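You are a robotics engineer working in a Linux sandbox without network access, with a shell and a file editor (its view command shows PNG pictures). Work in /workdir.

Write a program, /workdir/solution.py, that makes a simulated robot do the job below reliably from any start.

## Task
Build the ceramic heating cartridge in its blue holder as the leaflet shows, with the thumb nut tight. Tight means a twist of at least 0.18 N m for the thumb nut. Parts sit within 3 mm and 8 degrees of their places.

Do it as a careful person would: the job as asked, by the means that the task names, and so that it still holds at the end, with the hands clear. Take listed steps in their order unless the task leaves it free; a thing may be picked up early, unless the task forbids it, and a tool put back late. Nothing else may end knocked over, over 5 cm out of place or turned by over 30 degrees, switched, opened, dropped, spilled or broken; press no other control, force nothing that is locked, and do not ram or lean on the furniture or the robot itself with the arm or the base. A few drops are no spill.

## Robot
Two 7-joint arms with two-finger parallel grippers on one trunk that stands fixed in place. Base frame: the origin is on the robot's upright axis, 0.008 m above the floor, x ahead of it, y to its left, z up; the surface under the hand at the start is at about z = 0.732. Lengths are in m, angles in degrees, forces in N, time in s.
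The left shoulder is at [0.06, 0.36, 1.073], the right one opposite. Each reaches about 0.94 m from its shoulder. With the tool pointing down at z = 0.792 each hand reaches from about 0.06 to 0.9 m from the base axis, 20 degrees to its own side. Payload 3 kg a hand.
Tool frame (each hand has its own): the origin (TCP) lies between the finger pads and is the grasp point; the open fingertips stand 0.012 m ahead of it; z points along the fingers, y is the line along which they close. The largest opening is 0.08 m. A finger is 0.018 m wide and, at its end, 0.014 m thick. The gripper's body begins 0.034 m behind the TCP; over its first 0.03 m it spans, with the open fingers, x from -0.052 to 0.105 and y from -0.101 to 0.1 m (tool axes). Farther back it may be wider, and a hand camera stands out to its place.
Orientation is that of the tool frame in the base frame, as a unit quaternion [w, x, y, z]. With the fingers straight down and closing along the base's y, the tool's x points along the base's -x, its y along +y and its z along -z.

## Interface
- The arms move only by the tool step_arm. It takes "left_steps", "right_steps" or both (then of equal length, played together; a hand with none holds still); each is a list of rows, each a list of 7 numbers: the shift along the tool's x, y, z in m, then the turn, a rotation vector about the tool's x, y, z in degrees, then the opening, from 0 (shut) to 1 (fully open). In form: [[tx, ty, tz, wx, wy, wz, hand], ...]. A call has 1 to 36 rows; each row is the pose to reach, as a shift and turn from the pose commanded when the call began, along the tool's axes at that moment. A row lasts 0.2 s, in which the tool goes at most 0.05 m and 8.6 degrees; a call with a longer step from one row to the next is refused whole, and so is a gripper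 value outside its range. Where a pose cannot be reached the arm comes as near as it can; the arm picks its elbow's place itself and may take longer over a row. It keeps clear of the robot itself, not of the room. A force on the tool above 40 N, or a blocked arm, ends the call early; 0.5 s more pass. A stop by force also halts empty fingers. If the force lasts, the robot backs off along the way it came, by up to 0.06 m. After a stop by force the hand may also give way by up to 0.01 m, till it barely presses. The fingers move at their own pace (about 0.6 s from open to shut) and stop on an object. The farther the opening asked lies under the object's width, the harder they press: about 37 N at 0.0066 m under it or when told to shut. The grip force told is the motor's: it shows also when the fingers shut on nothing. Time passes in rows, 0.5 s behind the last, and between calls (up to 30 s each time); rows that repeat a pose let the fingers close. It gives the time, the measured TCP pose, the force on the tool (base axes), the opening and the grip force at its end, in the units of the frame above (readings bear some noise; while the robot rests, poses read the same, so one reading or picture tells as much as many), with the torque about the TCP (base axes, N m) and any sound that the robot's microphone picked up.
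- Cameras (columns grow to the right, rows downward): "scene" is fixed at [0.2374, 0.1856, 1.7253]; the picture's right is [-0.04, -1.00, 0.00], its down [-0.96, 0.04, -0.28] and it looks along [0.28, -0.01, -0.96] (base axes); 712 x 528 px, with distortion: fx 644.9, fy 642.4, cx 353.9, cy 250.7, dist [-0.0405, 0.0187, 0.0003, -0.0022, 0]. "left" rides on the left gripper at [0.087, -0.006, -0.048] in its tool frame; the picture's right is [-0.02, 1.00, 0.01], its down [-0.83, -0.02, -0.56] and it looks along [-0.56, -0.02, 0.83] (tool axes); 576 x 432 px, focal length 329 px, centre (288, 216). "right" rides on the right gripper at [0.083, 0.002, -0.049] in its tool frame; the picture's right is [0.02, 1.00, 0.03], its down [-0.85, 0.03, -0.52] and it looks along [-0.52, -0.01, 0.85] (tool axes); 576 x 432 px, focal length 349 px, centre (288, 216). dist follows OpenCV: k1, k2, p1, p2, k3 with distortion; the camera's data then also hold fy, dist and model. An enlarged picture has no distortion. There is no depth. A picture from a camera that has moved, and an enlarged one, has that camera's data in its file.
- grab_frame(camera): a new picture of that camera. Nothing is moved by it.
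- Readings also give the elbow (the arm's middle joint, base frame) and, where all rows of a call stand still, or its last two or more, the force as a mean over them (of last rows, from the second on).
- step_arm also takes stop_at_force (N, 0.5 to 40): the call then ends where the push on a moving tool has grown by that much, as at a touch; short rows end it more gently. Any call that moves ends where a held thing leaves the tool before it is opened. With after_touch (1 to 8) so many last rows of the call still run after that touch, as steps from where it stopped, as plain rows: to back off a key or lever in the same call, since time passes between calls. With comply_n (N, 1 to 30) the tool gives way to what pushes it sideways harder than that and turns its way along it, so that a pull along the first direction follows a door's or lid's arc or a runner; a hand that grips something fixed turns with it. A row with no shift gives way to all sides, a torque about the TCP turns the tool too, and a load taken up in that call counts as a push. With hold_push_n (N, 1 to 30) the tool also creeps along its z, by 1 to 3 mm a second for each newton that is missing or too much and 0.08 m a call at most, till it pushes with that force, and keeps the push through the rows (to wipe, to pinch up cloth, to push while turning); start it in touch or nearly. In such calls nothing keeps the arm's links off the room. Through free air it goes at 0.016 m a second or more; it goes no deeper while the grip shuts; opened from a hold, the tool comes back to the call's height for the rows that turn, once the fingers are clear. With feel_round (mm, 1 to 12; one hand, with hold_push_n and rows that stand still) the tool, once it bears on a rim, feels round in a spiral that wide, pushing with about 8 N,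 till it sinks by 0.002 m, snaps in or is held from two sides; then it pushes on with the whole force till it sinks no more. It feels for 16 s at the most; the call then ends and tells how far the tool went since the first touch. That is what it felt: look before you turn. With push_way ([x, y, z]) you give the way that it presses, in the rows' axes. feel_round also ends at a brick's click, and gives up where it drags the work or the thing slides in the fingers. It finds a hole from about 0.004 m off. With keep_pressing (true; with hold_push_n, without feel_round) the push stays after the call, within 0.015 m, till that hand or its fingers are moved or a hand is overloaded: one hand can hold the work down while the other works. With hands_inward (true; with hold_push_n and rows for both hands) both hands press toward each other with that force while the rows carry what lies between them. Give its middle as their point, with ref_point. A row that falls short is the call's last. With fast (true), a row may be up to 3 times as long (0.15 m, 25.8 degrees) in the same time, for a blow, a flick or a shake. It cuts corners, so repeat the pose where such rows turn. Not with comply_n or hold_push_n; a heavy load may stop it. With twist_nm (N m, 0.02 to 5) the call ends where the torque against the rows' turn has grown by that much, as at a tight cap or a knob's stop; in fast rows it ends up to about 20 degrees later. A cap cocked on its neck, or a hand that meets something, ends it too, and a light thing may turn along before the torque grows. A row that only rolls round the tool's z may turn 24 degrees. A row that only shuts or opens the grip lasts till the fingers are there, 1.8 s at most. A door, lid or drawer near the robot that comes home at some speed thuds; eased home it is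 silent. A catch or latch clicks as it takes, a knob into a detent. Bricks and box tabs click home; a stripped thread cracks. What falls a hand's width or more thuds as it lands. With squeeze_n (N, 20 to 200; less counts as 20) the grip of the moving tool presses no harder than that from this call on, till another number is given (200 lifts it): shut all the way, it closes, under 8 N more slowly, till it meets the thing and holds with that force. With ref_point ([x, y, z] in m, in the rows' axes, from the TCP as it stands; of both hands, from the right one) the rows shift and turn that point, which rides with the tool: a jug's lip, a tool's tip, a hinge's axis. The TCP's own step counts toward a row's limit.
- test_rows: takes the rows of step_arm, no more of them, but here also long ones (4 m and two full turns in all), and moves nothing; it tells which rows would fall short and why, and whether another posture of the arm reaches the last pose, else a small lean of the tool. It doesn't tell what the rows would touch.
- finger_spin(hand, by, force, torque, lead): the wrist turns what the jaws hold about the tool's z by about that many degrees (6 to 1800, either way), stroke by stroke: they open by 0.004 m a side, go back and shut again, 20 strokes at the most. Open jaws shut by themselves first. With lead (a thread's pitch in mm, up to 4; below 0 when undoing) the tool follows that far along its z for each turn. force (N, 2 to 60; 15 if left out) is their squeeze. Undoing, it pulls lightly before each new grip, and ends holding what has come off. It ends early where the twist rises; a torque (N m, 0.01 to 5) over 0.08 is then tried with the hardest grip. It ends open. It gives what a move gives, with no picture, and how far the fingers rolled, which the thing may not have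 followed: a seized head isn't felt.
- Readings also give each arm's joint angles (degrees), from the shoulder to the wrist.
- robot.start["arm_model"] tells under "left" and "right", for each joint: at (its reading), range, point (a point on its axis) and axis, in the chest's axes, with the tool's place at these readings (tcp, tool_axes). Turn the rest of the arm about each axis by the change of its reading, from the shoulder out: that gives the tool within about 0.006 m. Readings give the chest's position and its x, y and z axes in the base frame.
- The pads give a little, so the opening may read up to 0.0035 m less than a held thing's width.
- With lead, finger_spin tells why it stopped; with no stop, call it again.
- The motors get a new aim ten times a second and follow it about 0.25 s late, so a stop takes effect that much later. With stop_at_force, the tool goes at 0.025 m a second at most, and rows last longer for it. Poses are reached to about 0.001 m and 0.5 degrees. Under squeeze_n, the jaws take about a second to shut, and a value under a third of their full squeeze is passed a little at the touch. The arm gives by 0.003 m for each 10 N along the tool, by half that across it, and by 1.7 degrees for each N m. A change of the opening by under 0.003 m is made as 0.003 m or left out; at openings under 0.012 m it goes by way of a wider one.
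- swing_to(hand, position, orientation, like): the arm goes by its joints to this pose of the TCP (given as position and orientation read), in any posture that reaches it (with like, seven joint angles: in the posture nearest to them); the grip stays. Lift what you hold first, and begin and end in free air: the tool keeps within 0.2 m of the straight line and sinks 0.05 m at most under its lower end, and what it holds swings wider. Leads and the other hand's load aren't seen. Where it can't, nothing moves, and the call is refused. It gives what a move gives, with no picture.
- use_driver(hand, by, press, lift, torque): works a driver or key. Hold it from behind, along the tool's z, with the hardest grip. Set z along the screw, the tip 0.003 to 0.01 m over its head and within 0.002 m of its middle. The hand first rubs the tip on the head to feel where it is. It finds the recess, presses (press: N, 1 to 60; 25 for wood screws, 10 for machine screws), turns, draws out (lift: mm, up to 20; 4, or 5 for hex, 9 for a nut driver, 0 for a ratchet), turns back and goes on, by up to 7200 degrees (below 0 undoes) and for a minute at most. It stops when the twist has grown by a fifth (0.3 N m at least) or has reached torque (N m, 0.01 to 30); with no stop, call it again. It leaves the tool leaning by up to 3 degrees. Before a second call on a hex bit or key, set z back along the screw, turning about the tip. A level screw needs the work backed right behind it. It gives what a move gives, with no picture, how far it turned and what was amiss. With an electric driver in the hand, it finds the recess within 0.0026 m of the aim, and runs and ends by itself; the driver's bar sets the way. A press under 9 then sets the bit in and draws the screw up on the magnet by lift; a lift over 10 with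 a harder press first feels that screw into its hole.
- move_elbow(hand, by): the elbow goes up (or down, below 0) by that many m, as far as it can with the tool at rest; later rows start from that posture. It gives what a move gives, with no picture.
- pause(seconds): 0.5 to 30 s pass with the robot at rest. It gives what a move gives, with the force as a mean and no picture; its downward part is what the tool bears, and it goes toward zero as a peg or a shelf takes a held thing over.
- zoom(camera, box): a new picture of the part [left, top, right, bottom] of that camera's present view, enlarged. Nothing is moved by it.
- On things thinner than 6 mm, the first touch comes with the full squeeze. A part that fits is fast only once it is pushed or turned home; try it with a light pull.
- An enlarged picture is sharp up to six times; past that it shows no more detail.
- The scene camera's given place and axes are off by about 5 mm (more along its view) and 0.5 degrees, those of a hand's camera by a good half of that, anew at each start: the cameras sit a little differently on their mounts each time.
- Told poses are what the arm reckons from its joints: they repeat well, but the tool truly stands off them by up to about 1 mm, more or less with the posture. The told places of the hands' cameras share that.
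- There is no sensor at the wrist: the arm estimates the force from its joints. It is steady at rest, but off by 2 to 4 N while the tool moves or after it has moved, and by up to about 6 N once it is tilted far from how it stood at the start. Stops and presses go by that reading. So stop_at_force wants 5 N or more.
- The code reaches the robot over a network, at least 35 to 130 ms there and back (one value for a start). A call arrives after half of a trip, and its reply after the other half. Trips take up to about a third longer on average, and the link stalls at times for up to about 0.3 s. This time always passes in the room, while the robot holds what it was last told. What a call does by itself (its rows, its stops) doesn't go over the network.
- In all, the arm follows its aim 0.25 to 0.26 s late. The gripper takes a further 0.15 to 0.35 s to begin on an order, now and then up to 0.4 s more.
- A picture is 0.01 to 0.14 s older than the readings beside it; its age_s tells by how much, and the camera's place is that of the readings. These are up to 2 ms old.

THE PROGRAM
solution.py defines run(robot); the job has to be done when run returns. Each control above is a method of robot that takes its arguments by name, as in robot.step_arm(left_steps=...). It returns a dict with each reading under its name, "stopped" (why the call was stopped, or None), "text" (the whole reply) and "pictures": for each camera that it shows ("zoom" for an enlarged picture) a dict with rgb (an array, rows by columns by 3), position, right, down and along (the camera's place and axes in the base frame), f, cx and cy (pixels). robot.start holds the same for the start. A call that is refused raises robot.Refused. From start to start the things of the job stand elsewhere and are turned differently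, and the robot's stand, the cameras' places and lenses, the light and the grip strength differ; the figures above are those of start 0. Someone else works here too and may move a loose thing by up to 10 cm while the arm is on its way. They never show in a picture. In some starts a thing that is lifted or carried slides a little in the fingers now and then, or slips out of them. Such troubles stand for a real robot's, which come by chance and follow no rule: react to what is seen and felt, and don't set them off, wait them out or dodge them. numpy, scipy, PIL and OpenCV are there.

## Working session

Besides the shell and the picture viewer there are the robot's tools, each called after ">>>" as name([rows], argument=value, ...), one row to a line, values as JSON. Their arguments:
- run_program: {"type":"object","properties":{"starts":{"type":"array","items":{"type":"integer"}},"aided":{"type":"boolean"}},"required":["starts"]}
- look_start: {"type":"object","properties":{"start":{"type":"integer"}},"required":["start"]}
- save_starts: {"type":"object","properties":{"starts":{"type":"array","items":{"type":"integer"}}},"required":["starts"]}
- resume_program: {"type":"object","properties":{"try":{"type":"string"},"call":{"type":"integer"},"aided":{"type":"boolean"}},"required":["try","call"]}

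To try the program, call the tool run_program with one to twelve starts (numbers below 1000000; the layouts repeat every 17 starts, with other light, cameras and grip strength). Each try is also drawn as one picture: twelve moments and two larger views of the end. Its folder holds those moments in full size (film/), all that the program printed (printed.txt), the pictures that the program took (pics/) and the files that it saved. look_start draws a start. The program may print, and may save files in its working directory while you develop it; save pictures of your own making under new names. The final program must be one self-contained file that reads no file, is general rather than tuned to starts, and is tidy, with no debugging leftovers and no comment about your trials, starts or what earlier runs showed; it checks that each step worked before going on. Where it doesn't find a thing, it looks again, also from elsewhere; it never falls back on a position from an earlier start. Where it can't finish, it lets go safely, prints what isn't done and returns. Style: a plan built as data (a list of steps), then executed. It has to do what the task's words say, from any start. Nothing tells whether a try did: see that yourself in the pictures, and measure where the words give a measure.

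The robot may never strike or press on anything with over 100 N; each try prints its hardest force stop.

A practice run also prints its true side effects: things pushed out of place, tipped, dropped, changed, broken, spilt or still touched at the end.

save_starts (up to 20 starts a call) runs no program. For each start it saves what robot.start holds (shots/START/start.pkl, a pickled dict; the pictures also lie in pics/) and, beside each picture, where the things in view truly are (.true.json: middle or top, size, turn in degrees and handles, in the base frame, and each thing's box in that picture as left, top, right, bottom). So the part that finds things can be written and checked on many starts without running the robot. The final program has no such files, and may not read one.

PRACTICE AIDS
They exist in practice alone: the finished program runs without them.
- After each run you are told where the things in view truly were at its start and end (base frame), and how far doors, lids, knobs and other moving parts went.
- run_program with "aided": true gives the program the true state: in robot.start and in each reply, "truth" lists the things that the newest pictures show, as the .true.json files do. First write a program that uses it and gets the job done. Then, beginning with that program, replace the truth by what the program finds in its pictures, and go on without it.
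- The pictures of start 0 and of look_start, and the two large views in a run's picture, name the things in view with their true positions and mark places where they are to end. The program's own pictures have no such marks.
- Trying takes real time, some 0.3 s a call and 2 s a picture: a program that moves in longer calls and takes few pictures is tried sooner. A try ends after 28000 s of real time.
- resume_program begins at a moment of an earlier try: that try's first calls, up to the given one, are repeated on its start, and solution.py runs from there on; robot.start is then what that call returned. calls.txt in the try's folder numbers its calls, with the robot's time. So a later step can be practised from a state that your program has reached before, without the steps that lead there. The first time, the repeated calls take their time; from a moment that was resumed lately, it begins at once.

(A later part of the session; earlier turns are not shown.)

>>> run_program(starts=[138,139,140,141,142,143,144,145,146,147,148,149])

```text
start 138: the program ran to its end; ended at 781 s after 533 calls; force stops 0; side effects: none; picture: runs/038_start138/film.png
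truly, at the start (base frame, m): terminal head middle [0.452, 0.193, 0.834], turned 123.0 degrees; white spacer middle [0.613, -0.2, 0.742], turned 119.0 degrees; white spacer middle [0.587, 0.015, 0.742], turned 167.0 degrees; wound segment middle [0.416, 0.141, 0.742], turned 167.0 degrees; wound segment middle [0.494, -0.156, 0.742], turned -136.0 degrees; wound segment middle [0.509, 0.124, 0.742], turned -106.0 degrees; wound segment middle [0.652, 0.436, 0.742], turned 6.0 degrees; brown end piece middle [0.691, 0.251, 0.74], turned -175.0 degrees; thick washer middle [0.691, 0.142, 0.735], turned 58.0 degrees; thumb nut middle [0.683, 0.324, 0.74], turned 81.0 degrees; copper short element middle [0.767, -0.294, 0.796], turned -99.0 degrees; round cover middle [0.647, -0.477, 0.895], turned -99.0 degrees; small boiler middle [0.657, -0.479, 0.806], turned -99.0 degrees
truly, at the end (base frame, m): terminal head middle [0.617, 0.165, 0.842], turned 79.0 degrees; white spacer middle [0.617, 0.166, 0.779], turned 79.0 degrees; white spacer middle [0.617, 0.166, 0.801], turned 79.0 degrees; wound segment middle [0.618, 0.165, 0.846], turned -101.0 degrees; wound segment middle [0.617, 0.165, 0.824], turned -101.0 degrees; wound segment middle [0.618, 0.165, 0.869], turned -101.0 degrees; wound segment middle [0.618, 0.165, 0.892], turned 79.0 degrees; brown end piece middle [0.618, 0.165, 0.912], turned -101.0 degrees; thick washer middle [0.618, 0.165, 0.925], turned 47.0 degrees; thumb nut middle [0.617, 0.165, 0.939], turned 179.0 degrees; round cover middle [0.647, -0.477, 0.895], turned -99.0 degrees; small boiler middle [0.657, -0.479, 0.806], turned -99.0 degrees; copper short element middle [0.767, -0.294, 0.796], turned -99.0 degrees
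Trouble with 'put a wound segment on the rod': the wound segment is not in the fingers
Trouble with 'put a thick washer on the rod': the thick washer is not in the fingers
Trouble with 'put a thick washer on the rod': the left arm was stopped on its way: stopped in row 21 (left hand): the held thing left the tool; the commanded pose is now the measured one
The thumb nut withstands 0.41 N m.

start 139: the program ran to its end; ended at 667 s after 450 calls; force stops 0; side effects: none; picture: runs/038_start139/film.png
truly, at the start (base frame, m): terminal head middle [0.639, 0.379, 0.841], turned -13.0 degrees; white spacer middle [0.454, 0.081, 0.756], turned -14.0 degrees; white spacer middle [0.691, 0.322, 0.756], turned 24.0 degrees; wound segment middle [0.449, 0.169, 0.756], turned -91.0 degrees; wound segment middle [0.576, -0.037, 0.756], turned 111.0 degrees; wound segment middle [0.717, 0.091, 0.756], turned -148.0 degrees; wound segment middle [0.739, 0.005, 0.756], turned -53.0 degrees; brown end piece middle [0.741, 0.231, 0.755], turned -18.0 degrees; thick washer middle [0.676, 0.184, 0.75], turned -59.0 degrees; thumb nut middle [0.661, 0.074, 0.755], turned -155.0 degrees; copper short element middle [0.804, -0.274, 0.815], turned -94.0 degrees; cartridge leaflet middle [0.891, 0.082, 0.873], turned -100.0 degrees
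truly, at the end (base frame, m): terminal head middle [0.611, 0.169, 0.848], turned -96.0 degrees; white spacer middle [0.611, 0.169, 0.79], turned -96.0 degrees; white spacer middle [0.612, 0.169, 0.811], turned 84.0 degrees; wound segment middle [0.611, 0.17, 0.852], turned -96.0 degrees; wound segment middle [0.611, 0.168, 0.832], turned 83.0 degrees; wound segment middle [0.611, 0.169, 0.894], turned -96.0 degrees; wound segment middle [0.611, 0.169, 0.873], turned -96.0 degrees; brown end piece middle [0.611, 0.169, 0.913], turned -96.0 degrees; thick washer middle [0.611, 0.169, 0.925], turned -62.0 degrees; thumb nut middle [0.611, 0.169, 0.937], turned -43.0 degrees; round cover middle [0.701, -0.468, 0.919], turned -94.0 degrees; small boiler middle [0.712, -0.469, 0.825], turned -94.0 degrees
The thumb nut withstands 0.47 N m.

start 140: the program ran to its end; ended at 618 s after 424 calls; force stops 0; side effects: none; picture: runs/038_start140/film.png
truly, at the start (base frame, m): terminal head middle [0.71, 0.404, 0.832], turned -155.0 degrees; white spacer middle [0.7, 0.234, 0.745], turned 126.0 degrees; white spacer middle [0.576, 0.053, 0.745], turned 150.0 degrees; wound segment middle [0.672, 0.484, 0.745], turned -108.0 degrees; wound segment middle [0.542, 0.466, 0.745], turned -116.0 degrees; wound segment middle [0.594, -0.019, 0.745], turned 168.0 degrees; wound segment middle [0.487, 0.245, 0.745], turned 68.0 degrees; brown end piece middle [0.543, 0.361, 0.743], turned 126.0 degrees; thick washer middle [0.409, 0.075, 0.738], turned 29.0 degrees; thumb nut middle [0.723, 0.096, 0.743], turned 99.0 degrees; copper short element middle [0.814, -0.205, 0.8], turned -90.0 degrees; round cover middle [0.724, -0.405, 0.901], turned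 -90.0 degrees; cartridge leaflet middle [0.905, 0.252, 0.876], turned -85.0 degrees
truly, at the end (base frame, m): terminal head middle [0.595, 0.225, 0.84], turned -92.0 degrees; white spacer middle [0.596, 0.226, 0.801], turned 88.0 degrees; white spacer middle [0.596, 0.226, 0.78], turned 90.0 degrees; wound segment middle [0.596, 0.226, 0.823], turned -92.0 degrees; wound segment middle [0.596, 0.225, 0.866], turned -94.0 degrees; wound segment middle [0.595, 0.226, 0.888], turned 88.0 degrees; wound segment middle [0.596, 0.225, 0.845], turned 87.0 degrees; brown end piece middle [0.595, 0.226, 0.908], turned 87.0 degrees; thick washer middle [0.596, 0.226, 0.921], turned 25.0 degrees; thumb nut middle [0.595, 0.225, 0.933], turned 10.0 degrees; round cover middle [0.724, -0.405, 0.901], turned -90.0 degrees; small boiler middle [0.735, -0.405, 0.81], turned -90.0 degrees
The thumb nut withstands 0.40 N m.

start 141: the program ran to its end; ended at 647 s after 941 calls; force stops 0; side effects: none; picture: runs/038_start141/film.png
truly, at the start (base frame, m): terminal head middle [0.666, 0.293, 0.845], turned -27.0 degrees; white spacer middle [0.599, 0.027, 0.758], turned 140.0 degrees; white spacer middle [0.472, 0.362, 0.758], turned -71.0 degrees; wound segment middle [0.36, -0.082, 0.758], turned -65.0 degrees; wound segment middle [0.564, -0.033, 0.758], turned -3.0 degrees; wound segment middle [0.566, 0.36, 0.758], turned -144.0 degrees; wound segment middle [0.695, 0.112, 0.758], turned -52.0 degrees; brown end piece middle [0.735, 0.378, 0.756], turned -151.0 degrees; thick washer middle [0.659, -0.043, 0.751], turned 167.0 degrees; thumb nut middle [0.406, 0.13, 0.756], turned 48.0 degrees; copper short element middle [0.762,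 -0.276, 0.815], turned -96.0 degrees; cartridge leaflet middle [0.871, 0.03, 0.872], turned -90.0 degrees; small boiler middle [0.664, -0.468, 0.825], turned -96.0 degrees
truly, at the end (base frame, m): terminal head middle [0.593, 0.184, 0.865], turned -89.0 degrees; white spacer middle [0.599, 0.027, 0.758], turned 140.0 degrees; wound segment middle [0.36, -0.082, 0.758], turned -65.0 degrees; wound segment middle [0.564, -0.033, 0.758], turned -3.0 degrees; wound segment middle [0.566, 0.36, 0.758], turned -144.0 degrees; wound segment middle [0.695, 0.112, 0.758], turned -52.0 degrees; brown end piece middle [0.735, 0.378, 0.756], turned -151.0 degrees; thick washer middle [0.659, -0.043, 0.751], turned 167.0 degrees; thumb nut middle [0.406, 0.13, 0.756], turned 48.0 degrees; round cover middle [0.653, -0.467, 0.918], turned -96.0 degrees; cartridge leaflet middle [0.871, 0.03, 0.872], turned -90.0 degrees; small boiler middle [0.664, -0.468, 0.825], turned -96.0 degrees; copper short element middle [0.762, -0.276, 0.815], turned -96.0 degrees
Trouble with 'seat the terminal head in the holder': the terminal head is not in the fingers
Trouble with 'seat the terminal head in the holder': the left arm was stopped on its way: stopped in row 10 (left hand): the held thing left the tool; the commanded pose is now the measured one
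Trouble with 'seat the terminal head in the holder': no terminal head is in sight
Trouble with 'seat the terminal head in the holder': no terminal head is in sight
Trouble with 'seat the terminal head in the holder': no terminal head is in sight
Trouble with 'seat the terminal head in the holder': no terminal head is in sight
Not done: seat the terminal head in the holder; put a white spacer on the rod; put a white spacer on the rod; put a wound segment on the rod; put a wound segment on the rod; put a wound segment on the rod; put a wound segment on the rod; put a brown end piece on the rod; put a thick washer on the rod; put a thumb nut on the rod; screw the thumb nut tight; take the hands away

start 142: the program ran to its end; ended at 636 s after 466 calls; force stops 0; side effects: none; picture: runs/038_start142/film.png
truly, at the start (base frame, m): terminal head middle [0.517, 0.45, 0.836], turned 70.0 degrees; white spacer middle [0.542, 0.193, 0.746], turned -138.0 degrees; white spacer middle [0.666, 0.256, 0.746], turned 178.0 degrees; wound segment middle [0.457, 0.244, 0.746], turned -128.0 degrees; wound segment middle [0.416, 0.45, 0.746], turned -18.0 degrees; wound segment middle [0.639, 0.026, 0.746], turned -172.0 degrees; wound segment middle [0.598, 0.526, 0.746], turned -32.0 degrees; brown end piece middle [0.814, 0.124, 0.744], turned 5.0 degrees; thick washer middle [0.576, 0.084, 0.739], turned 123.0 degrees; thumb nut middle [0.711, 0.296, 0.744], turned 66.0 degrees
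truly, at the end (base frame, m): terminal head middle [0.556, 0.332, 0.844], turned 102.0 degrees; white spacer middle [0.555, 0.332, 0.782], turned -77.0 degrees; white spacer middle [0.555, 0.333, 0.804], turned -78.0 degrees; wound segment middle [0.556, 0.333, 0.893], turned -79.0 degrees; wound segment middle [0.555, 0.332, 0.826], turned -78.0 degrees; wound segment middle [0.557, 0.332, 0.848], turned 102.0 degrees; wound segment middle [0.556, 0.333, 0.87], turned -78.0 degrees; brown end piece middle [0.556, 0.333, 0.913], turned 102.0 degrees; thick washer middle [0.556, 0.333, 0.926], turned 119.0 degrees; thumb nut middle [0.556, 0.332, 0.939], turned -21.0 degrees
The thumb nut withstands 0.27 N m.

start 143: the program ran to its end; ended at 620 s after 315 calls; force stops 0; side effects: none; picture: runs/038_start143/film.png
truly, at the start (base frame, m): terminal head middle [0.707, 0.321, 0.843], turned 66.0 degrees; white spacer middle [0.738, 0.033, 0.756], turned 140.0 degrees; white spacer middle [0.723, -0.222, 0.756], turned 104.0 degrees; wound segment middle [0.742, 0.122, 0.756], turned 75.0 degrees; wound segment middle [0.632, -0.074, 0.756], turned -64.0 degrees; wound segment middle [0.69, 0.185, 0.756], turned -88.0 degrees; wound segment middle [0.737, -0.078, 0.756], turned 2.0 degrees; brown end piece middle [0.62, -0.144, 0.754], turned -106.0 degrees; thick washer middle [0.391, -0.101, 0.749], turned 158.0 degrees; thumb nut middle [0.451, -0.009, 0.754], turned 100.0 degrees; copper short element middle [0.78, -0.406, 0.81], turned -101.0 degrees; round cover middle [0.655, -0.587, 0.909], turned -101.0 degrees
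truly, at the end (base frame, m): terminal head middle [0.643, 0.057, 0.851], turned 80.0 degrees; white spacer middle [0.643, 0.058, 0.791], turned -100.0 degrees; white spacer middle [0.636, -0.233, 0.756], turned 102.0 degrees; wound segment middle [0.742, 0.122, 0.756], turned 75.0 degrees; wound segment middle [0.632, -0.074, 0.756], turned -64.0 degrees; wound segment middle [0.69, 0.185, 0.756], turned -88.0 degrees; wound segment middle [0.737, -0.078, 0.756], turned 2.0 degrees; brown end piece middle [0.62, -0.144, 0.754], turned -106.0 degrees; thick washer middle [0.391, -0.101, 0.749], turned 158.0 degrees; thumb nut middle [0.451, -0.009, 0.754], turned 100.0 degrees; round cover middle [0.655, -0.587, 0.909], turned -101.0 degrees; small boiler middle [0.666, -0.589, 0.82], turned -101.0 degrees; copper short element middle [0.78, -0.406, 0.81], turned -101.0 degrees
Trouble with 'put a white spacer on the rod': the white spacer was not seen clearly from enough sides
Trouble with 'put a white spacer on the rod': the white spacer was not seen clearly from enough sides
Trouble with 'put a white spacer on the rod': the white spacer was not seen clearly from enough sides
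Trouble with 'put a white spacer on the rod': the white spacer was not seen clearly from enough sides
Trouble with 'put a white spacer on the rod': the white spacer was not seen clearly from enough sides
Trouble with 'put a white spacer on the rod': the white spacer was not seen clearly from enough sides
Not done: put a white spacer on the rod; put a wound segment on the rod; put a wound segment on the rod; put a wound segment on the rod; put a wound segment on the rod; put a brown end piece on the rod; put a thick washer on the rod; put a thumb nut on the rod; screw the thumb nut tight; take the hands away

start 144: the program ran to its end; ended at 686 s after 439 calls; force stops 0; side effects: none; picture: runs/038_start144/film.png
truly, at the start (base frame, m): terminal head middle [0.567, 0.274, 0.828], turned -10.0 degrees; white spacer middle [0.462, 0.064, 0.741], turned -59.0 degrees; white spacer middle [0.63, -0.21, 0.741], turned 171.0 degrees; wound segment middle [0.564, 0.13, 0.741], turned 173.0 degrees; wound segment middle [0.725, 0.244, 0.741], turned 87.0 degrees; wound segment middle [0.698, -0.064, 0.741], turned -144.0 degrees; wound segment middle [0.791, 0.077, 0.741], turned -16.0 degrees; brown end piece middle [0.503, 0.137, 0.739], turned -27.0 degrees; thick washer middle [0.763, 0.199, 0.734], turned 50.0 degrees; thumb nut middle [0.624, -0.126, 0.739], turned 80.0 degrees; copper short element middle [0.814, -0.36, 0.796], turned -97.0 degrees; round cover middle [0.702, -0.549, 0.894], turned -97.0 degrees; cartridge leaflet middle [0.968, 0.07, 0.871], turned -96.0 degrees
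truly, at the end (base frame, m): terminal head middle [0.646, 0.092, 0.836], turned -99.0 degrees; white spacer middle [0.646, 0.091, 0.776], turned -99.0 degrees; white spacer middle [0.646, 0.092, 0.798], turned -100.0 degrees; wound segment middle [0.646, 0.092, 0.862], turned 81.0 degrees; wound segment middle [0.646, 0.093, 0.841], turned 81.0 degrees; wound segment middle [0.646, 0.093, 0.819], turned -100.0 degrees; wound segment middle [0.646, 0.092, 0.884], turned -99.0 degrees; brown end piece middle [0.646, 0.092, 0.904], turned -100.0 degrees; thick washer middle [0.646, 0.092, 0.916], turned 48.0 degrees; thumb nut middle [0.646, 0.092, 0.929], turned -20.0 degrees; round cover middle [0.702, -0.549, 0.894], turned -97.0 degrees; small boiler middle [0.713, -0.55, 0.805], turned -97.0 degrees
The thumb nut withstands 0.42 N m.

start 145: the program ran to its end; ended at 623 s after 429 calls; force stops 0; side effects: none; picture: runs/038_start145/film.png
truly, at the start (base frame, m): terminal head middle [0.548, 0.478, 0.849], turned 127.0 degrees; white spacer middle [0.682, 0.306, 0.755], turned -24.0 degrees; white spacer middle [0.544, 0.398, 0.755], turned -60.0 degrees; wound segment middle [0.402, 0.294, 0.755], turned -12.0 degrees; wound segment middle [0.581, 0.144, 0.755], turned -21.0 degrees; wound segment middle [0.733, 0.566, 0.755], turned -149.0 degrees; wound segment middle [0.445, 0.217, 0.755], turned 76.0 degrees; brown end piece middle [0.729, -0.081, 0.753], turned -115.0 degrees; thick washer middle [0.65, 0.049, 0.748], turned 58.0 degrees; thumb nut middle [0.465, 0.014, 0.753], turned 144.0 degrees
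truly, at the end (base frame, m): terminal head middle [0.588, 0.26, 0.857], turned 96.0 degrees; white spacer middle [0.587, 0.259, 0.816], turned -84.0 degrees; white spacer middle [0.588, 0.26, 0.793], turned -85.0 degrees; wound segment middle [0.587, 0.26, 0.839], turned -84.0 degrees; wound segment middle [0.589, 0.261, 0.862], turned -83.0 degrees; wound segment middle [0.588, 0.26, 0.908], turned 96.0 degrees; wound segment middle [0.587, 0.26, 0.885], turned 97.0 degrees; brown end piece middle [0.588, 0.26, 0.929], turned -85.0 degrees; thick washer middle [0.588, 0.26, 0.942], turned 55.0 degrees; thumb nut middle [0.588, 0.26, 0.956], turned 49.0 degrees; round cover middle [0.809, -0.345, 0.912], turned -82.0 degrees
The thumb nut withstands 0.42 N m.

start 146: the program ran to its end; ended at 695 s after 430 calls; force stops 0; side effects: none; picture: runs/038_start146/film.png
truly, at the start (base frame, m): terminal head middle [0.327, 0.345, 0.857], turned 43.0 degrees; white spacer middle [0.34, 0.171, 0.761], turned -93.0 degrees; white spacer middle [0.595, 0.025, 0.761], turned -44.0 degrees; wound segment middle [0.452, 0.422, 0.761], turned -14.0 degrees; wound segment middle [0.542, 0.398, 0.761], turned 109.0 degrees; wound segment middle [0.668, 0.505, 0.761], turned -81.0 degrees; wound segment middle [0.594, 0.339, 0.761], turned -16.0 degrees; brown end piece middle [0.483, -0.058, 0.759], turned -3.0 degrees; thick washer middle [0.625, 0.298, 0.753], turned 131.0 degrees; thumb nut middle [0.561, -0.059, 0.759], turned -102.0 degrees; cartridge leaflet middle [0.813, 0.122, 0.879], turned -92.0 degrees; copper short element middle [0.769, -0.181, 0.815], turned -85.0 degrees
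truly, at the end (base frame, m): terminal head middle [0.509, 0.227, 0.866], turned 93.0 degrees; white spacer middle [0.509, 0.226, 0.8], turned -87.0 degrees; white spacer middle [0.509, 0.227, 0.823], turned -86.0 degrees; wound segment middle [0.509, 0.227, 0.895], turned -87.0 degrees; wound segment middle [0.509, 0.226, 0.871], turned 92.0 degrees; wound segment middle [0.509, 0.227, 0.847], turned -87.0 degrees; wound segment middle [0.509, 0.227, 0.918], turned -87.0 degrees; brown end piece middle [0.509, 0.226, 0.94], turned 93.0 degrees; thick washer middle [0.509, 0.226, 0.954], turned 128.0 degrees; thumb nut middle [0.509, 0.227, 0.968], turned -76.0 degrees; round cover middle [0.699, -0.388, 0.914], turned -85.0 degrees; small boiler middle [0.709, -0.387, 0.824], turned -85.0 degrees
The thumb nut withstands 0.45 N m.

start 147: the program ran to its end; ended at 685 s after 443 calls; force stops 0; side effects: none; picture: runs/038_start147/film.png
truly, at the start (base frame, m): terminal head middle [0.422, 0.539, 0.839], turned 114.0 degrees; white spacer middle [0.497, 0.499, 0.75], turned 107.0 degrees; white spacer middle [0.713, 0.515, 0.75], turned -80.0 degrees; wound segment middle [0.673, 0.02, 0.75], turned 32.0 degrees; wound segment middle [0.485, 0.37, 0.75], turned 100.0 degrees; wound segment middle [0.564, 0.236, 0.75], turned 122.0 degrees; wound segment middle [0.711, 0.372, 0.75], turned 154.0 degrees; brown end piece middle [0.649, 0.487, 0.748], turned -170.0 degrees; thick washer middle [0.569, 0.127, 0.743], turned -90.0 degrees; thumb nut middle [0.658, 0.302, 0.748], turned -2.0 degrees
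truly, at the end (base frame, m): terminal head middle [0.565, 0.383, 0.847], turned 99.0 degrees; white spacer middle [0.564, 0.383, 0.786], turned 99.0 degrees; white spacer middle [0.565, 0.383, 0.808], turned -81.0 degrees; wound segment middle [0.564, 0.382, 0.851], turned 98.0 degrees; wound segment middle [0.565, 0.382, 0.895], turned 98.0 degrees; wound segment middle [0.564, 0.382, 0.829], turned 96.0 degrees; wound segment middle [0.565, 0.382, 0.873], turned 98.0 degrees; brown end piece middle [0.565, 0.382, 0.915], turned 98.0 degrees; thick washer middle [0.565, 0.382, 0.928], turned -92.0 degrees; thumb nut middle [0.565, 0.383, 0.941], turned -172.0 degrees
The thumb nut withstands 0.41 N m.

start 148: the program ran to its end; ended at 717 s after 500 calls; force stops 0; side effects: none; picture: runs/038_start148/film.png
truly, at the start (base frame, m): terminal head middle [0.372, 0.215, 0.834], turned -98.0 degrees; white spacer middle [0.405, 0.459, 0.747], turned 175.0 degrees; white spacer middle [0.443, 0.265, 0.747], turned 124.0 degrees; wound segment middle [0.636, -0.08, 0.747], turned -40.0 degrees; wound segment middle [0.445, 0.035, 0.747], turned -50.0 degrees; wound segment middle [0.537, 0.356, 0.747], turned 90.0 degrees; wound segment middle [0.533, 0.096, 0.747], turned 56.0 degrees; brown end piece middle [0.445, 0.34, 0.745], turned -16.0 degrees; thick washer middle [0.611, 0.261, 0.74], turned -85.0 degrees; thumb nut middle [0.542, -0.012, 0.745], turned -121.0 degrees; copper short element middle [0.772, -0.186, 0.802], turned -85.0 degrees; cartridge leaflet middle [0.796, 0.313, 0.869], turned -83.0 degrees; round cover middle [0.702, -0.394, 0.901], turned -85.0 degrees
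truly, at the end (base frame, m): terminal head middle [0.512, 0.22, 0.841], turned -87.0 degrees; white spacer middle [0.512, 0.221, 0.782], turned 94.0 degrees; white spacer middle [0.512, 0.22, 0.803], turned 94.0 degrees; wound segment middle [0.512, 0.221, 0.846], turned -88.0 degrees; wound segment middle [0.511, 0.221, 0.824], turned -88.0 degrees; wound segment middle [0.513, 0.221, 0.867], turned 92.0 degrees; wound segment middle [0.513, 0.221, 0.889], turned 92.0 degrees; brown end piece middle [0.513, 0.221, 0.908], turned -88.0 degrees; thick washer middle [0.512, 0.221, 0.921], turned -87.0 degrees; thumb nut middle [0.512, 0.22, 0.933], turned 148.0 degrees; round cover middle [0.702, -0.394, 0.901], turned -85.0 degrees; small boiler middle [0.713, -0.393, 0.812], turned -85.0 degrees; cartridge leaflet middle [0.796, 0.313, 0.869], turned -83.0 degrees
The thumb nut withstands 0.23 N m.

start 149: the program ran to its end; ended at 824 s after 591 calls; force stops 0; side effects: none; picture: runs/038_start149/film.png
truly, at the start (base frame, m): terminal head middle [0.668, 0.412, 0.854], turned -24.0 degrees; white spacer middle [0.502, 0.449, 0.758], turned -9.0 degrees; white spacer middle [0.42, -0.065, 0.758], turned -78.0 degrees; wound segment middle [0.423, 0.307, 0.758], turned -152.0 degrees; wound segment middle [0.713, 0.312, 0.758], turned -154.0 degrees; wound segment middle [0.634, 0.154, 0.758], turned 147.0 degrees; wound segment middle [0.568, -0.091, 0.758], turned 123.0 degrees; brown end piece middle [0.442, 0.168, 0.756], turned -11.0 degrees; thick washer middle [0.451, 0.03, 0.751], turned -61.0 degrees; thumb nut middle [0.416, 0.221, 0.756], turned 103.0 degrees; copper short element middle [0.765, -0.197, 0.811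], turned -91.0 degrees; round cover middle [0.672, -0.395, 0.908], turned -91.0 degrees; small boiler middle [0.682, -0.396, 0.82], turned -91.0 degrees; cartridge leaflet middle [0.867, 0.162, 0.889], turned -86.0 degrees
truly, at the end (base frame, m): terminal head middle [0.553, 0.237, 0.862], turned -93.0 degrees; white spacer middle [0.553, 0.237, 0.82], turned 87.0 degrees; white spacer middle [0.552, 0.238, 0.797], turned -93.0 degrees; wound segment middle [0.552, 0.236, 0.891], turned -94.0 degrees; wound segment middle [0.553, 0.237, 0.915], turned 86.0 degrees; wound segment middle [0.553, 0.237, 0.844], turned 87.0 degrees; wound segment middle [0.552, 0.236, 0.868], turned 86.0 degrees; brown end piece middle [0.552, 0.237, 0.936], turned -92.0 degrees; thick washer middle [0.553, 0.236, 0.95], turned -66.0 degrees; thumb nut middle [0.553, 0.237, 0.964], turned 98.0 degrees; round cover middle [0.672, -0.395, 0.908], turned -91.0 degrees; small boiler middle [0.682, -0.396, 0.82], turned -91.0 degrees
Trouble with 'seat the terminal head in the holder': the terminal head is not in the fingers
Trouble with 'put a wound segment on the rod': the wound segment is not in the fingers
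Trouble with 'put a thick washer on the rod': the thick washer is not in the fingers
The thumb nut withstands 0.41 N m.
```

```bash
cd /workdir/runs && grep -n -B12 -A6 "PRINT Trouble" 038_start141/log.txt | grep -v "rec#" | head -48 | cut -c1-210; echo; grep -n "PRINT\|PLAN_\|LOOK_\|CALIB" 038_start143/log.txt | sed -n 8,30p | cut -c1-200
```

```text
193-  fit#130 confirm terminal head's block <[667.64 293.54 746.17] yaw 153.3 tilt 0.0> sup 0.93 moved [ 0.03  0.03 -0.28] [0.93]
194-  fit#131 confirm terminal head <[667.61 293.61 746.02] yaw 153.3 tilt 0.2> sup 0.91 moved [-0.03  0.06 -0.14] [0.91, 0.64]
195-#166 t=167.9 l step_arm n=2  p=[667.9 293.6 957.4] yaw 89.8 lean -0.2 w=34.2 g=0.1 F=[ 0.2 -0.4  2.7] M=0.09 q=[ 22  19 -17 112   7  50  92]  
196-#167 t=169.5 l step_arm n=5 {'stop_at_force': 8} p=[667.5 293.6 932.8] yaw 89.9 lean -0.2 w=34.2 g=0.2 F=[ 1.6 -0.6  1.9] M=0.16 q=[ 22  21 -16 113   8  47  91]  
197-#168 t=171.1 l step_arm n=3  p=[667.5 293.8 932.6] yaw 89.8 lean 0.4 w=5.5 g=25.7 F=[ 1.5 -0.4  1.5] M=0.07 q=[ 22  21 -16 113   8  47  90]  
198-  fit#132 check_grip terminal head <[667.84 293.34 746.44] yaw 153.3 tilt 0.1> sup 0.89 moved [ 0.23 -0.27 -0.09] [0.89, 0.89, 0.89]
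199-#171 t=172.7 l step_arm n=4  p=[667.5 293.7 977.9] yaw 89.8 lean 0.4 w=0.0 g=20.0 F=[ 0.9  0.  -0.7] M=0.04 q=[ 22  17 -17 111   7  53  92] stopped in row 4 (left hand): the held thing left the tool; the co
200:PRINT Trouble with 'seat the terminal head in the holder': the terminal head is not in the fingers [168s]
201-#172 t=173.5 r step_arm n=1  p=[ 449.4 -450.  1092.5] yaw 20.1 lean -0.1 w=80.0 g=0.1 F=[-0.6 -0.7  1.4] M=0.1 q=[  5 -28 -16 143  -8  65 -26]  
202-#173 t=175.1 l step_arm n=3  p=[667.4 293.8 977.9] yaw 89.8 lean 0.4 w=40.0 g=0.0 F=[ 1.  -0.1 -0.5] M=0.05 q=[ 22  17 -17 111   7  53  92]  
203-#174 t=176.1 l step_arm n=2  p=[ 667.5  293.8 1001.8] yaw 89.8 lean 0.4 w=40.0 g=0.1 F=[ 2.2  0.4 -0.3] M=0.07 q=[ 22  15 -17 110   6  56  92]  
204-#175 t=177.3 l step_arm n=3  p=[ 685.3  228.6 1001.5] yaw 89.9 lean 14.8 w=40.0 g=0.0 F=[1.2 0.7 1. ] M=-0.19 q=[ 19  19 -12 105  22  56  86]  
--
214-#184 t=181.7 l step_arm n=5  p=[666.8 293.9 998.2] yaw 89.9 lean -9.8 w=34.0 g=0.1 F=[ 1.3 -0.7  0.8] M=-0.03 q=[ 26  16 -19 109  -5  57 101]  
217-  fit#142 confirm terminal head's block <[667.16 292.94 746.33] yaw 153.7 tilt 0.0> sup 0.90 moved [ 0.37  0.28 -0.11] [0.9]
218-  fit#143 confirm terminal head <[667.03 293.02 746.28] yaw 153.6 tilt 0.1> sup 0.83 moved [-0.13  0.08 -0.05] [0.83, 0.48]
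219-#191 t=184.2 l step_arm n=4  p=[667.3 292.9 957.8] yaw 89.9 lean -9.9 w=34.0 g=0.0 F=[ 1.1 -0.1  1.2] M=0.06 q=[ 26  20 -18 110  -4  53 101]  
220-#192 t=185.8 l step_arm n=5 {'stop_at_force': 8} p=[667.1 293.  934.3] yaw 89.9 lean -9.7 w=34.0 g=0.1 F=[0.6 0.7 0.4] M=0.12 q=[ 25  22 -18 112  -4  49 101]  
221-#193 t=187.4 l step_arm n=3  p=[667.1 293.2 934.3] yaw 90.2 lean -10.1 w=5.5 g=25.7 F=[ 0.8  1.1 -0.5] M=0.15 q=[ 26  22 -18 112  -4  49 102]  
222-  fit#144 check_grip terminal head <[668.11 293.17 746.74] yaw 153.6 tilt 0.2> sup 0.88 moved [1.08 0.16 0.24] [0.88, 0.88, 0.89]
223-#196 t=189.1 l step_arm n=4  p=[666.9 292.9 979.4] yaw 90.2 lean -10.1 w=5.5 g=25.7 F=[ 1.9  0.5 -2.6] M=-0.01 q=[ 26  18 -19 110  -5  55 102]  
224-  fit#145 check_grip terminal head <[667.47 292.82 791.8 ] yaw 153.7 tilt 0.3> sup 0.89 moved [-0.44 -0.05 -0.04] [0.89, 0.89, 0.89, 0.88, 0.65, 0.55, 0.54, 0.53, 0.52, 0.56, 0.52, 0.54, 0.46, 0.53, 0.46]
225-#199 t=192.7 l step_arm n=10  p=[584.5 172.5 978.9] yaw 21.0 lean -10.7 w=0.0 g=20.6 F=[ 0.5  0.4 -0.4] M=0.1 q=[ 29   5  -8 129 -10  38  50] stopped in row 10 (left hand): the held thing left the tool; the
226:PRINT Trouble with 'seat the terminal head in the holder': the left arm was stopped on its way: stopped in row 10 (left hand): the held thing left the tool; the commanded pose is now the measured one [189s]
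227-#200 t=193.5 r step_arm n=1  p=[ 450.6 -450.4 1092.7] yaw 20.0 lean -0.1 w=80.0 g=0.1 F=[-0.6 -0.6  1.1] M=0.14 q=[  5 -28 -16 142  -8  65 -26]  
228-#201 t=194.6 l step_arm n=3  p=[584.5 172.6 978.9] yaw 21.2 lean -10.7 w=0.0 g=20.6 F=[ 0.6  0.4 -0.4] M=0.1 q=[ 29   5  -8 129 -10  38  50]  
229-#202 t=196.4 l step_arm n=3  p=[584.5 172.6 978.9] yaw 21.2 lean -10.7 w=40.0 g=0.1 F=[ 0.6  0.3 -0.5] M=0.09 q=[ 29   5  -8 129 -10  38  50]  
230-#203 t=197.4 l step_arm n=2  p=[ 584.7  172.4 1001.3] yaw 21.2 lean -10.7 w=40.0 g=0.0 F=[ 1.7 -0.8  0.6] M=0.0 q=[ 29   3  -8 128 -10  41  49]  
231-#204 t=199.6 l step_arm n=4  p=[ 530.3  132.8 1000.7] yaw 20.9 lean 15.0 w=40.0 g=0.1 F=[ 3.6  0.5 -0.6] M=-0.01 q=[ 28   6  -5 120  12  66  38]  
--
399-#399 t=315.5 l swing_to n=0  p=[ 576.6   -8.3 1062.9] yaw -135.6 lean -0.0 w=40.0 g=0.0 F=[0.8 0.4 1.5] M=0.11 q=[ 31  15   5 100  -1  65 -99]  
400-#400 t=317.9 l step_arm n=9  p=[ 556.5   68.8 1062.2] yaw 164.1 lean 0.2 w=40.0 g=0.1 F=[ 2.1 -1.1  1.3] M=0.07 q=[  23    5    8  114   -1   61 -165]  
403-  LOOK_AROUND [('white', 5, [599.0, 27.0]), ('wound', 6, [697.0, 112.0]), ('brown', 6, [737.0, 378.0]), ('wound', 6, [568.0, 359.0]), ('thick', 6, [659.0, -44.0]), ('wound', 6, [360.0, -82.0]), ('wound', 6,
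404:PRINT Trouble with 'seat the terminal head in the holder': no terminal head is in sight [349s]
405-#404 t=319.5 r step_arm n=1  p=[ 450.8 -450.6 1092.6] yaw 20.0 lean -0.1 w=80.0 g=0.1 F=[0.6 0.  0.1] M=0.13 q=[  5 -28 -16 142  -8  65 -26]  
406-#405 t=321.3 l step_arm n=6  p=[ 512.5  139.8 1061.9] yaw -154.9 lean -0.4 w=40.0 g=0.1 F=[ 1.6 -1.   0.2] M=-0.07 q=[  20   -7    6  128    1   59 -130]  
410-#410 t=324.8 l step_arm n=9  p=[ 577.8   92.8 1061.7] yaw -95.9 lean 0.2 w=40.0 g=0.1 F=[ 0.8 -0.1  0.7] M=-0.01 q=[ 20   6   8 112  -1  62 -68]  
--
552-#574 t=421.0 l step_arm n=9  p=[ 690.4  103.8 1062.3] yaw 44.5 lean -0.0 w=40.0 g=0.0 F=[ 1.4 -0.9  0.4] M=0.09 q=[ 40  25 -22  87  10  70  61]  
558-#581 t=424.3 l swing_to n=0  p=[ 690.   104.1 1062.7] yaw 44.4 lean -0.0 w=40.0 g=0.0 F=[ 0.8 -0.9 -0.2] M=0.02 q=[24 24 -2 87  1 69 66]  
559-  LOOK_AROUND [('white', 5, [601.0, 26.0]), ('thumb', 5, [408.0, 131.0]), ('white', 6, [473.0, 364.0]), ('wound', 6, [361.0, -82.0]), ('wound', 6, [564.0, -32.0]), ('thick', 6, [659.0, -44.0]), ('wound', 5,
560:PRINT Trouble with 'seat the terminal head in the holder': no terminal head is in sight [492s]
561-#582 t=425.1 r step_arm n=1  p=[ 449.4 -450.2 1091.5] yaw 20.1 lean -0.1 w=80.0 g=0.1 F=[ 0.1 -1.  -0.4] M=0.18 q=[  4 -28 -16 143  -8  65 -26]  
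562-#583 t=426.9 l step_arm n=6  p=[ 592.7  253.  1061.4] yaw 85.1 lean -0.1 w=40.0 g=0.1 F=[ 1.5 -1.3  0.5] M=0.18 q=[ 20   0  -9 120   0  60  96]  
--
710-#755 t=530.7 l step_arm n=9  p=[ 577.5   -7.9 1062.6] yaw -135.7 lean -0.2 w=40.0 g=0.1 F=[1.1 0.1 0.8] M=0.02 q=[ 10  17  28  99  -9  66 -95]  
717-#763 t=534.2 l swing_to n=0  p=[ 577.6   -7.8 1062.9] yaw -135.6 lean -0.2 w=40.0 g=0.1 F=[1.6 1.5 0.4] M=0.27 q=[ 30  16   6  99  -2  66 -99]  
718-#764 t=536.6 l step_arm n=9  p=[ 556.4   69.2 1062.3] yaw 164.3 lean 0.2 w=40.0 g=0.1 F=[ 1.3 -0.1  0.9] M=0.17 q=[  22    5    9  114   -1   61 -164]  

136:  PLAN_TRANSFER ('left', ('terminal head', array([706.57, 318.34, 930.5 ,  60.  ,   0.  ]), <[642.62  56.21 752.77] yaw 79.3 tilt 0.0>)) (1.1s)
160:PRINT Done: seat the terminal head in the holder [133s]
161:  PLAN_TRANSFER ('left', None) (0.3s)
162:  PLAN_TRANSFER ('left', ('white spacer', array([736.68,  33.68, 762.53,  60.  ,  30.  ]), <[604.48 273.27 744.9 ] yaw 69.8 tilt 0.0>)) (5.6s)
182:  PLAN_TRANSFER ('left', ('white spacer', array([607.38, 272.5 , 762.53, 345.  ,  45.  ]), <[642.69  56.61 949.37] yaw -100.7 tilt 0.0>)) (0.5s)
204:PRINT Done: put a white spacer on the rod [188s]
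205:  PLAN_TRANSFER ('left', None) (0.3s)
206:  PLAN_TRANSFER ('left', None) (2.0s)
207:  PLAN_TRANSFER ('left', None) (2.0s)
208:  PLAN_TRANSFER ('left', None) (2.2s)
209:  PLAN_TRANSFER ('left', None) (2.4s)
210:  PLAN_TRANSFER ('left', None) (2.3s)
211:  PLAN_TRANSFER ('left', None) (2.4s)
213:  PLAN_TRANSFER ('right', None) (4.6s)
214:  PLAN_TRANSFER ('right', None) (5.7s)
215:  PLAN_TRANSFER ('right', ('white spacer', array([ 722.3 , -220.17,  762.53,   15.  ,    0.  ]), <[474.16 -84.8  744.9 ] yaw 104.2 tilt 0.0>)) (0.9s)
236:PRINT Trouble with 'put a white spacer on the rod': the white spacer was not seen clearly from enough sides [246s]
239:  PLAN_TRANSFER ('left', None) (0.3s)
240:  PLAN_TRANSFER ('left', None) (2.2s)
241:  PLAN_TRANSFER ('left', None) (1.8s)
242:  PLAN_TRANSFER ('left', None) (2.5s)
243:  PLAN_TRANSFER ('left', None) (2.3s)
244:  PLAN_TRANSFER ('left', None) (1.7s)
```

View /workdir/runs/038_start141/film.png

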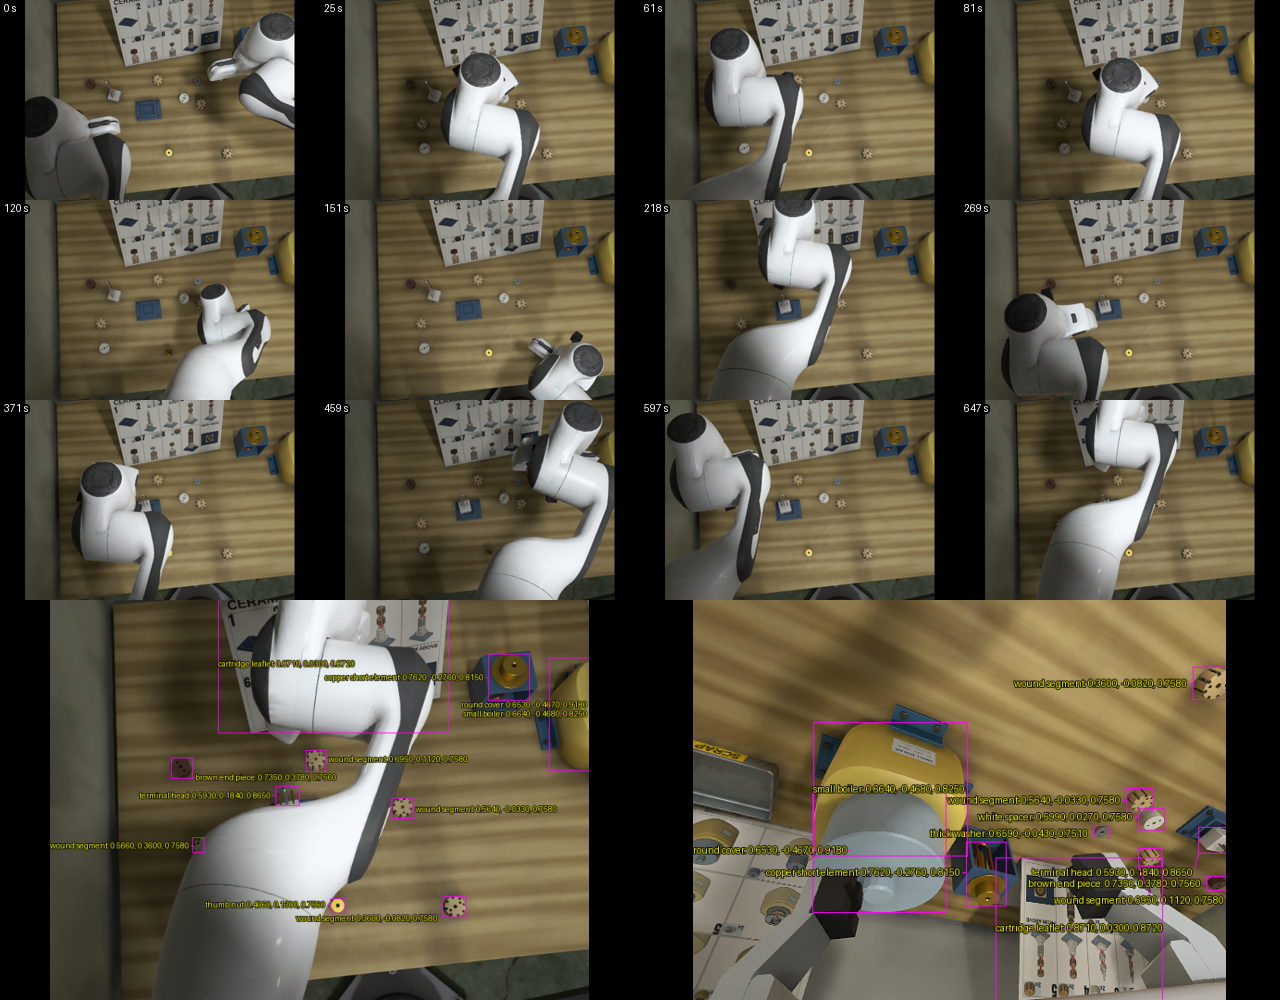

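```bash
cd /workdir && sed -n 1,96p src/30_vision.py; grep -B1 -m1 "CHAOS terminal" runs/036_start100?/log.txt | grep "#" | cut -c1-110; ls runs/036_start100?/state.pkl; du -sh runs; df -h /workdir | tail -1
```

```text
# ---------------------------------------------------------------- pictures

def camera_pose(picture):
    axes = np.c_[picture["right"], picture["down"], picture["along"]]
    return Pose(np.array(picture["position"]) * 1000, Rotation.from_matrix(axes).as_matrix())


class View:
    """A picture without distortion and the pose of the camera that took it."""

    # Brightness counts for less than hue, so that shadows and wood grain make weaker edges.
    CHANNELS = np.array([[0.33, 0.33, 0.33], [1.5, -1.5, 0], [0.6, 0.6, -1.2]], np.float32)

    def __init__(self, picture, pose):
        self.pose, self.focal = pose, picture["f"]
        self.centre = np.array([picture["cx"], picture["cy"]]) - 0.5
        self.rgb = np.asarray(picture["rgb"], np.uint8)
        self.field = cv2.GaussianBlur(np.log(self.rgb + np.float32(25)) @ self.CHANNELS.T, (0, 0), 0.9)
        self.clear = np.zeros(self.rgb.shape[:2], np.uint8)
        self.clear[2:-2, 2:-2] = 1

    def grain(self):
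        """How steep the field gets from noise alone, which is worst in the dark."""
        ripple = np.linalg.norm(cv2.Sobel(self.field, -1, 1, 1), axis=2)
        return np.float32(cv2.medianBlur(np.uint8(np.minimum(ripple * 2000, 255)), 31)) / 2000

    def project(self, points):
        local = self.pose.local(points)
        return self.focal * local[..., :2] / np.maximum(local[..., 2:], 1.0) + self.centre

    def meet(self, pixels, height):
        """Where the lines of sight through these pixels reach that height."""
        ray = np.insert(pixels - self.centre, 2, self.focal, axis=-1) @ self.pose.R.T
        return self.pose.p + ray * (height - self.pose.p[2]) / np.minimum(ray[..., 2:], -1.0)

    def pixel_size(self, point):
        return max(self.pose.local(point)[2], 1.0) / self.focal

    def nearness(self, point):
        """How much this view counts for something at a point; it is 1 at a quarter of a metre."""
        return (250 / np.linalg.norm(point - self.pose.p)) ** 2

    def hide(self, corners):
        """Leaves out what lies behind a convex body, such as a finger."""
        pixels = np.clip(self.project(corners), -2e4, 2e4).astype(np.int32)
        cv2.fillConvexPoly(self.clear, cv2.convexHull(pixels), 0)

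    @staticmethod
    def sample(image, pixels):
        grid = np.atleast_2d(pixels[..., 0], pixels[..., 1])
        values = cv2.remap(image, *np.float32(grid), cv2.INTER_LINEAR, borderMode=cv2.BORDER_REPLICATE)
        return values.reshape(pixels.shape[:-1] + image.shape[2:])

    def shows(self, points):
        return self.sample(self.clear, self.project(points)) > 0

    def colour(self, points):
        return np.median(self.sample(self.rgb, self.project(points)), axis=0) + 1.0

    def outline(self, shape, pose, scale):
        rows = shape.outline(pose.local(self.pose.p) / scale)
        return pose.place(rows[:, :3] * scale), rows[:, 3:] @ pose.R.T

    def nearest_edges(self, points, directions, reach):
        """For each point: the normal in the picture, the way to the edge in pixels, its strength."""
        pixels = self.project(points)
        along = unit(self.project(points + 0.1 * directions) - pixels)
        normal = along[:, ::-1] * [1, -1]
        steps = np.arange(-int(reach) - 3, int(reach) + 4)
        track = pixels[:, None] + normal[:, None] * steps[:, None]
        profile = sum(self.sample(self.field, track + along[:, None] * k) for k in (-1.5, 0, 1.5)) / 3
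        slope = np.linalg.norm(profile[:, 2:] - profile[:, :-2], axis=2)
        before, middle, after = slope[:, :-2], slope[:, 1:-1], slope[:, 2:]
        merit = (np.minimum(middle, 0.2) + 0.1 * middle) * (middle >= before) * (middle >= after)
        best = np.arange(len(points)), np.argmax(merit * np.exp(-0.5 * (steps[2:-2] / reach) ** 2), axis=1)
        bend = np.minimum((before - 2 * middle + after)[best], -1e-6)
        offset = steps[2:-2][best[1]] + np.clip(0.5 * (before - after)[best] / bend, -1, 1)
        floor = np.maximum(2.2 * self.sample(self.grain, pixels), 0.02)
        return normal, offset, np.clip((merit[best] - floor) / 0.06, 0, 1)


class EdgeMap:
    """The edges of a view, laid out on a square piece of a plane, for matching outlines."""

    def __init__(self, view, plane, half, grid):
        self.view, self.plane, self.grid, self.half = view, plane, grid, int(half / grid)
        steps = np.arange(-self.half, self.half + 1) * grid
        x, y = np.meshgrid(steps, steps)
        self.points = plane.place(np.dstack([x, y, 0 * x]))
        pixels = view.project(self.points)
        blur = max(0.45 * grid / view.pixel_size(plane.p), 0.3)
        flat = view.sample(cv2.GaussianBlur(view.field, (0, 0), blur), pixels)
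        slope = cv2.Sobel(flat, -1, 1, 0, scale=1 / 8) + 1j * cv2.Sobel(flat, -1, 0, 1, scale=1 / 8)
runs/036_start1001/log.txt-#134 t=163.6 l step_arm n=1  p=[590.1 539.8 975.8] yaw 106.7 lean 0.2 w=0.0 g=31.0 
runs/036_start1002/log.txt-#130 t=135.2 l step_arm n=1  p=[660.1  81.8 965.1] yaw 162.1 lean -0.3 w=0.0 g=23.8
runs/036_start1003/log.txt-#135 t=157.6 l step_arm n=1  p=[560.  293.4 966.4] yaw 63.2 lean -0.1 w=0.0 g=27.7 
runs/036_start1004/log.txt-#142 t=160.3 l step_arm n=1  p=[534.5 308.8 983.8] yaw -159.9 lean 0.1 w=0.0 g=23.5
runs/036_start1005/log.txt-#120 t=143.4 l step_arm n=1  p=[571.1 173.2 969.9] yaw 165.3 lean -0.6 w=0.0 g=17.4
runs/036_start1006/log.txt-#127 t=139.4 l step_arm n=1  p=[623.3 257.4 971. ] yaw 43.5 lean -0.1 w=0.0 g=17.2 
runs/036_start1007/log.txt-#145 t=156.9 l step_arm n=1  p=[696.9 382.9 964.8] yaw 70.7 lean 0.2 w=0.0 g=24.2 F
runs/036_start1008/log.txt-#179 t=177.4 l step_arm n=1  p=[609.7 209.8 980.3] yaw 41.7 lean -0.4 w=0.0 g=21.2 
runs/036_start1001/state.pkl
runs/036_start1002/state.pkl
runs/036_start1003/state.pkl
runs/036_start1004/state.pkl
runs/036_start1005/state.pkl
runs/036_start1006/state.pkl
runs/036_start1007/state.pkl
runs/036_start1008/state.pkl
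15G	runs
/dev/vda        252G   17G   65G  21% /
```

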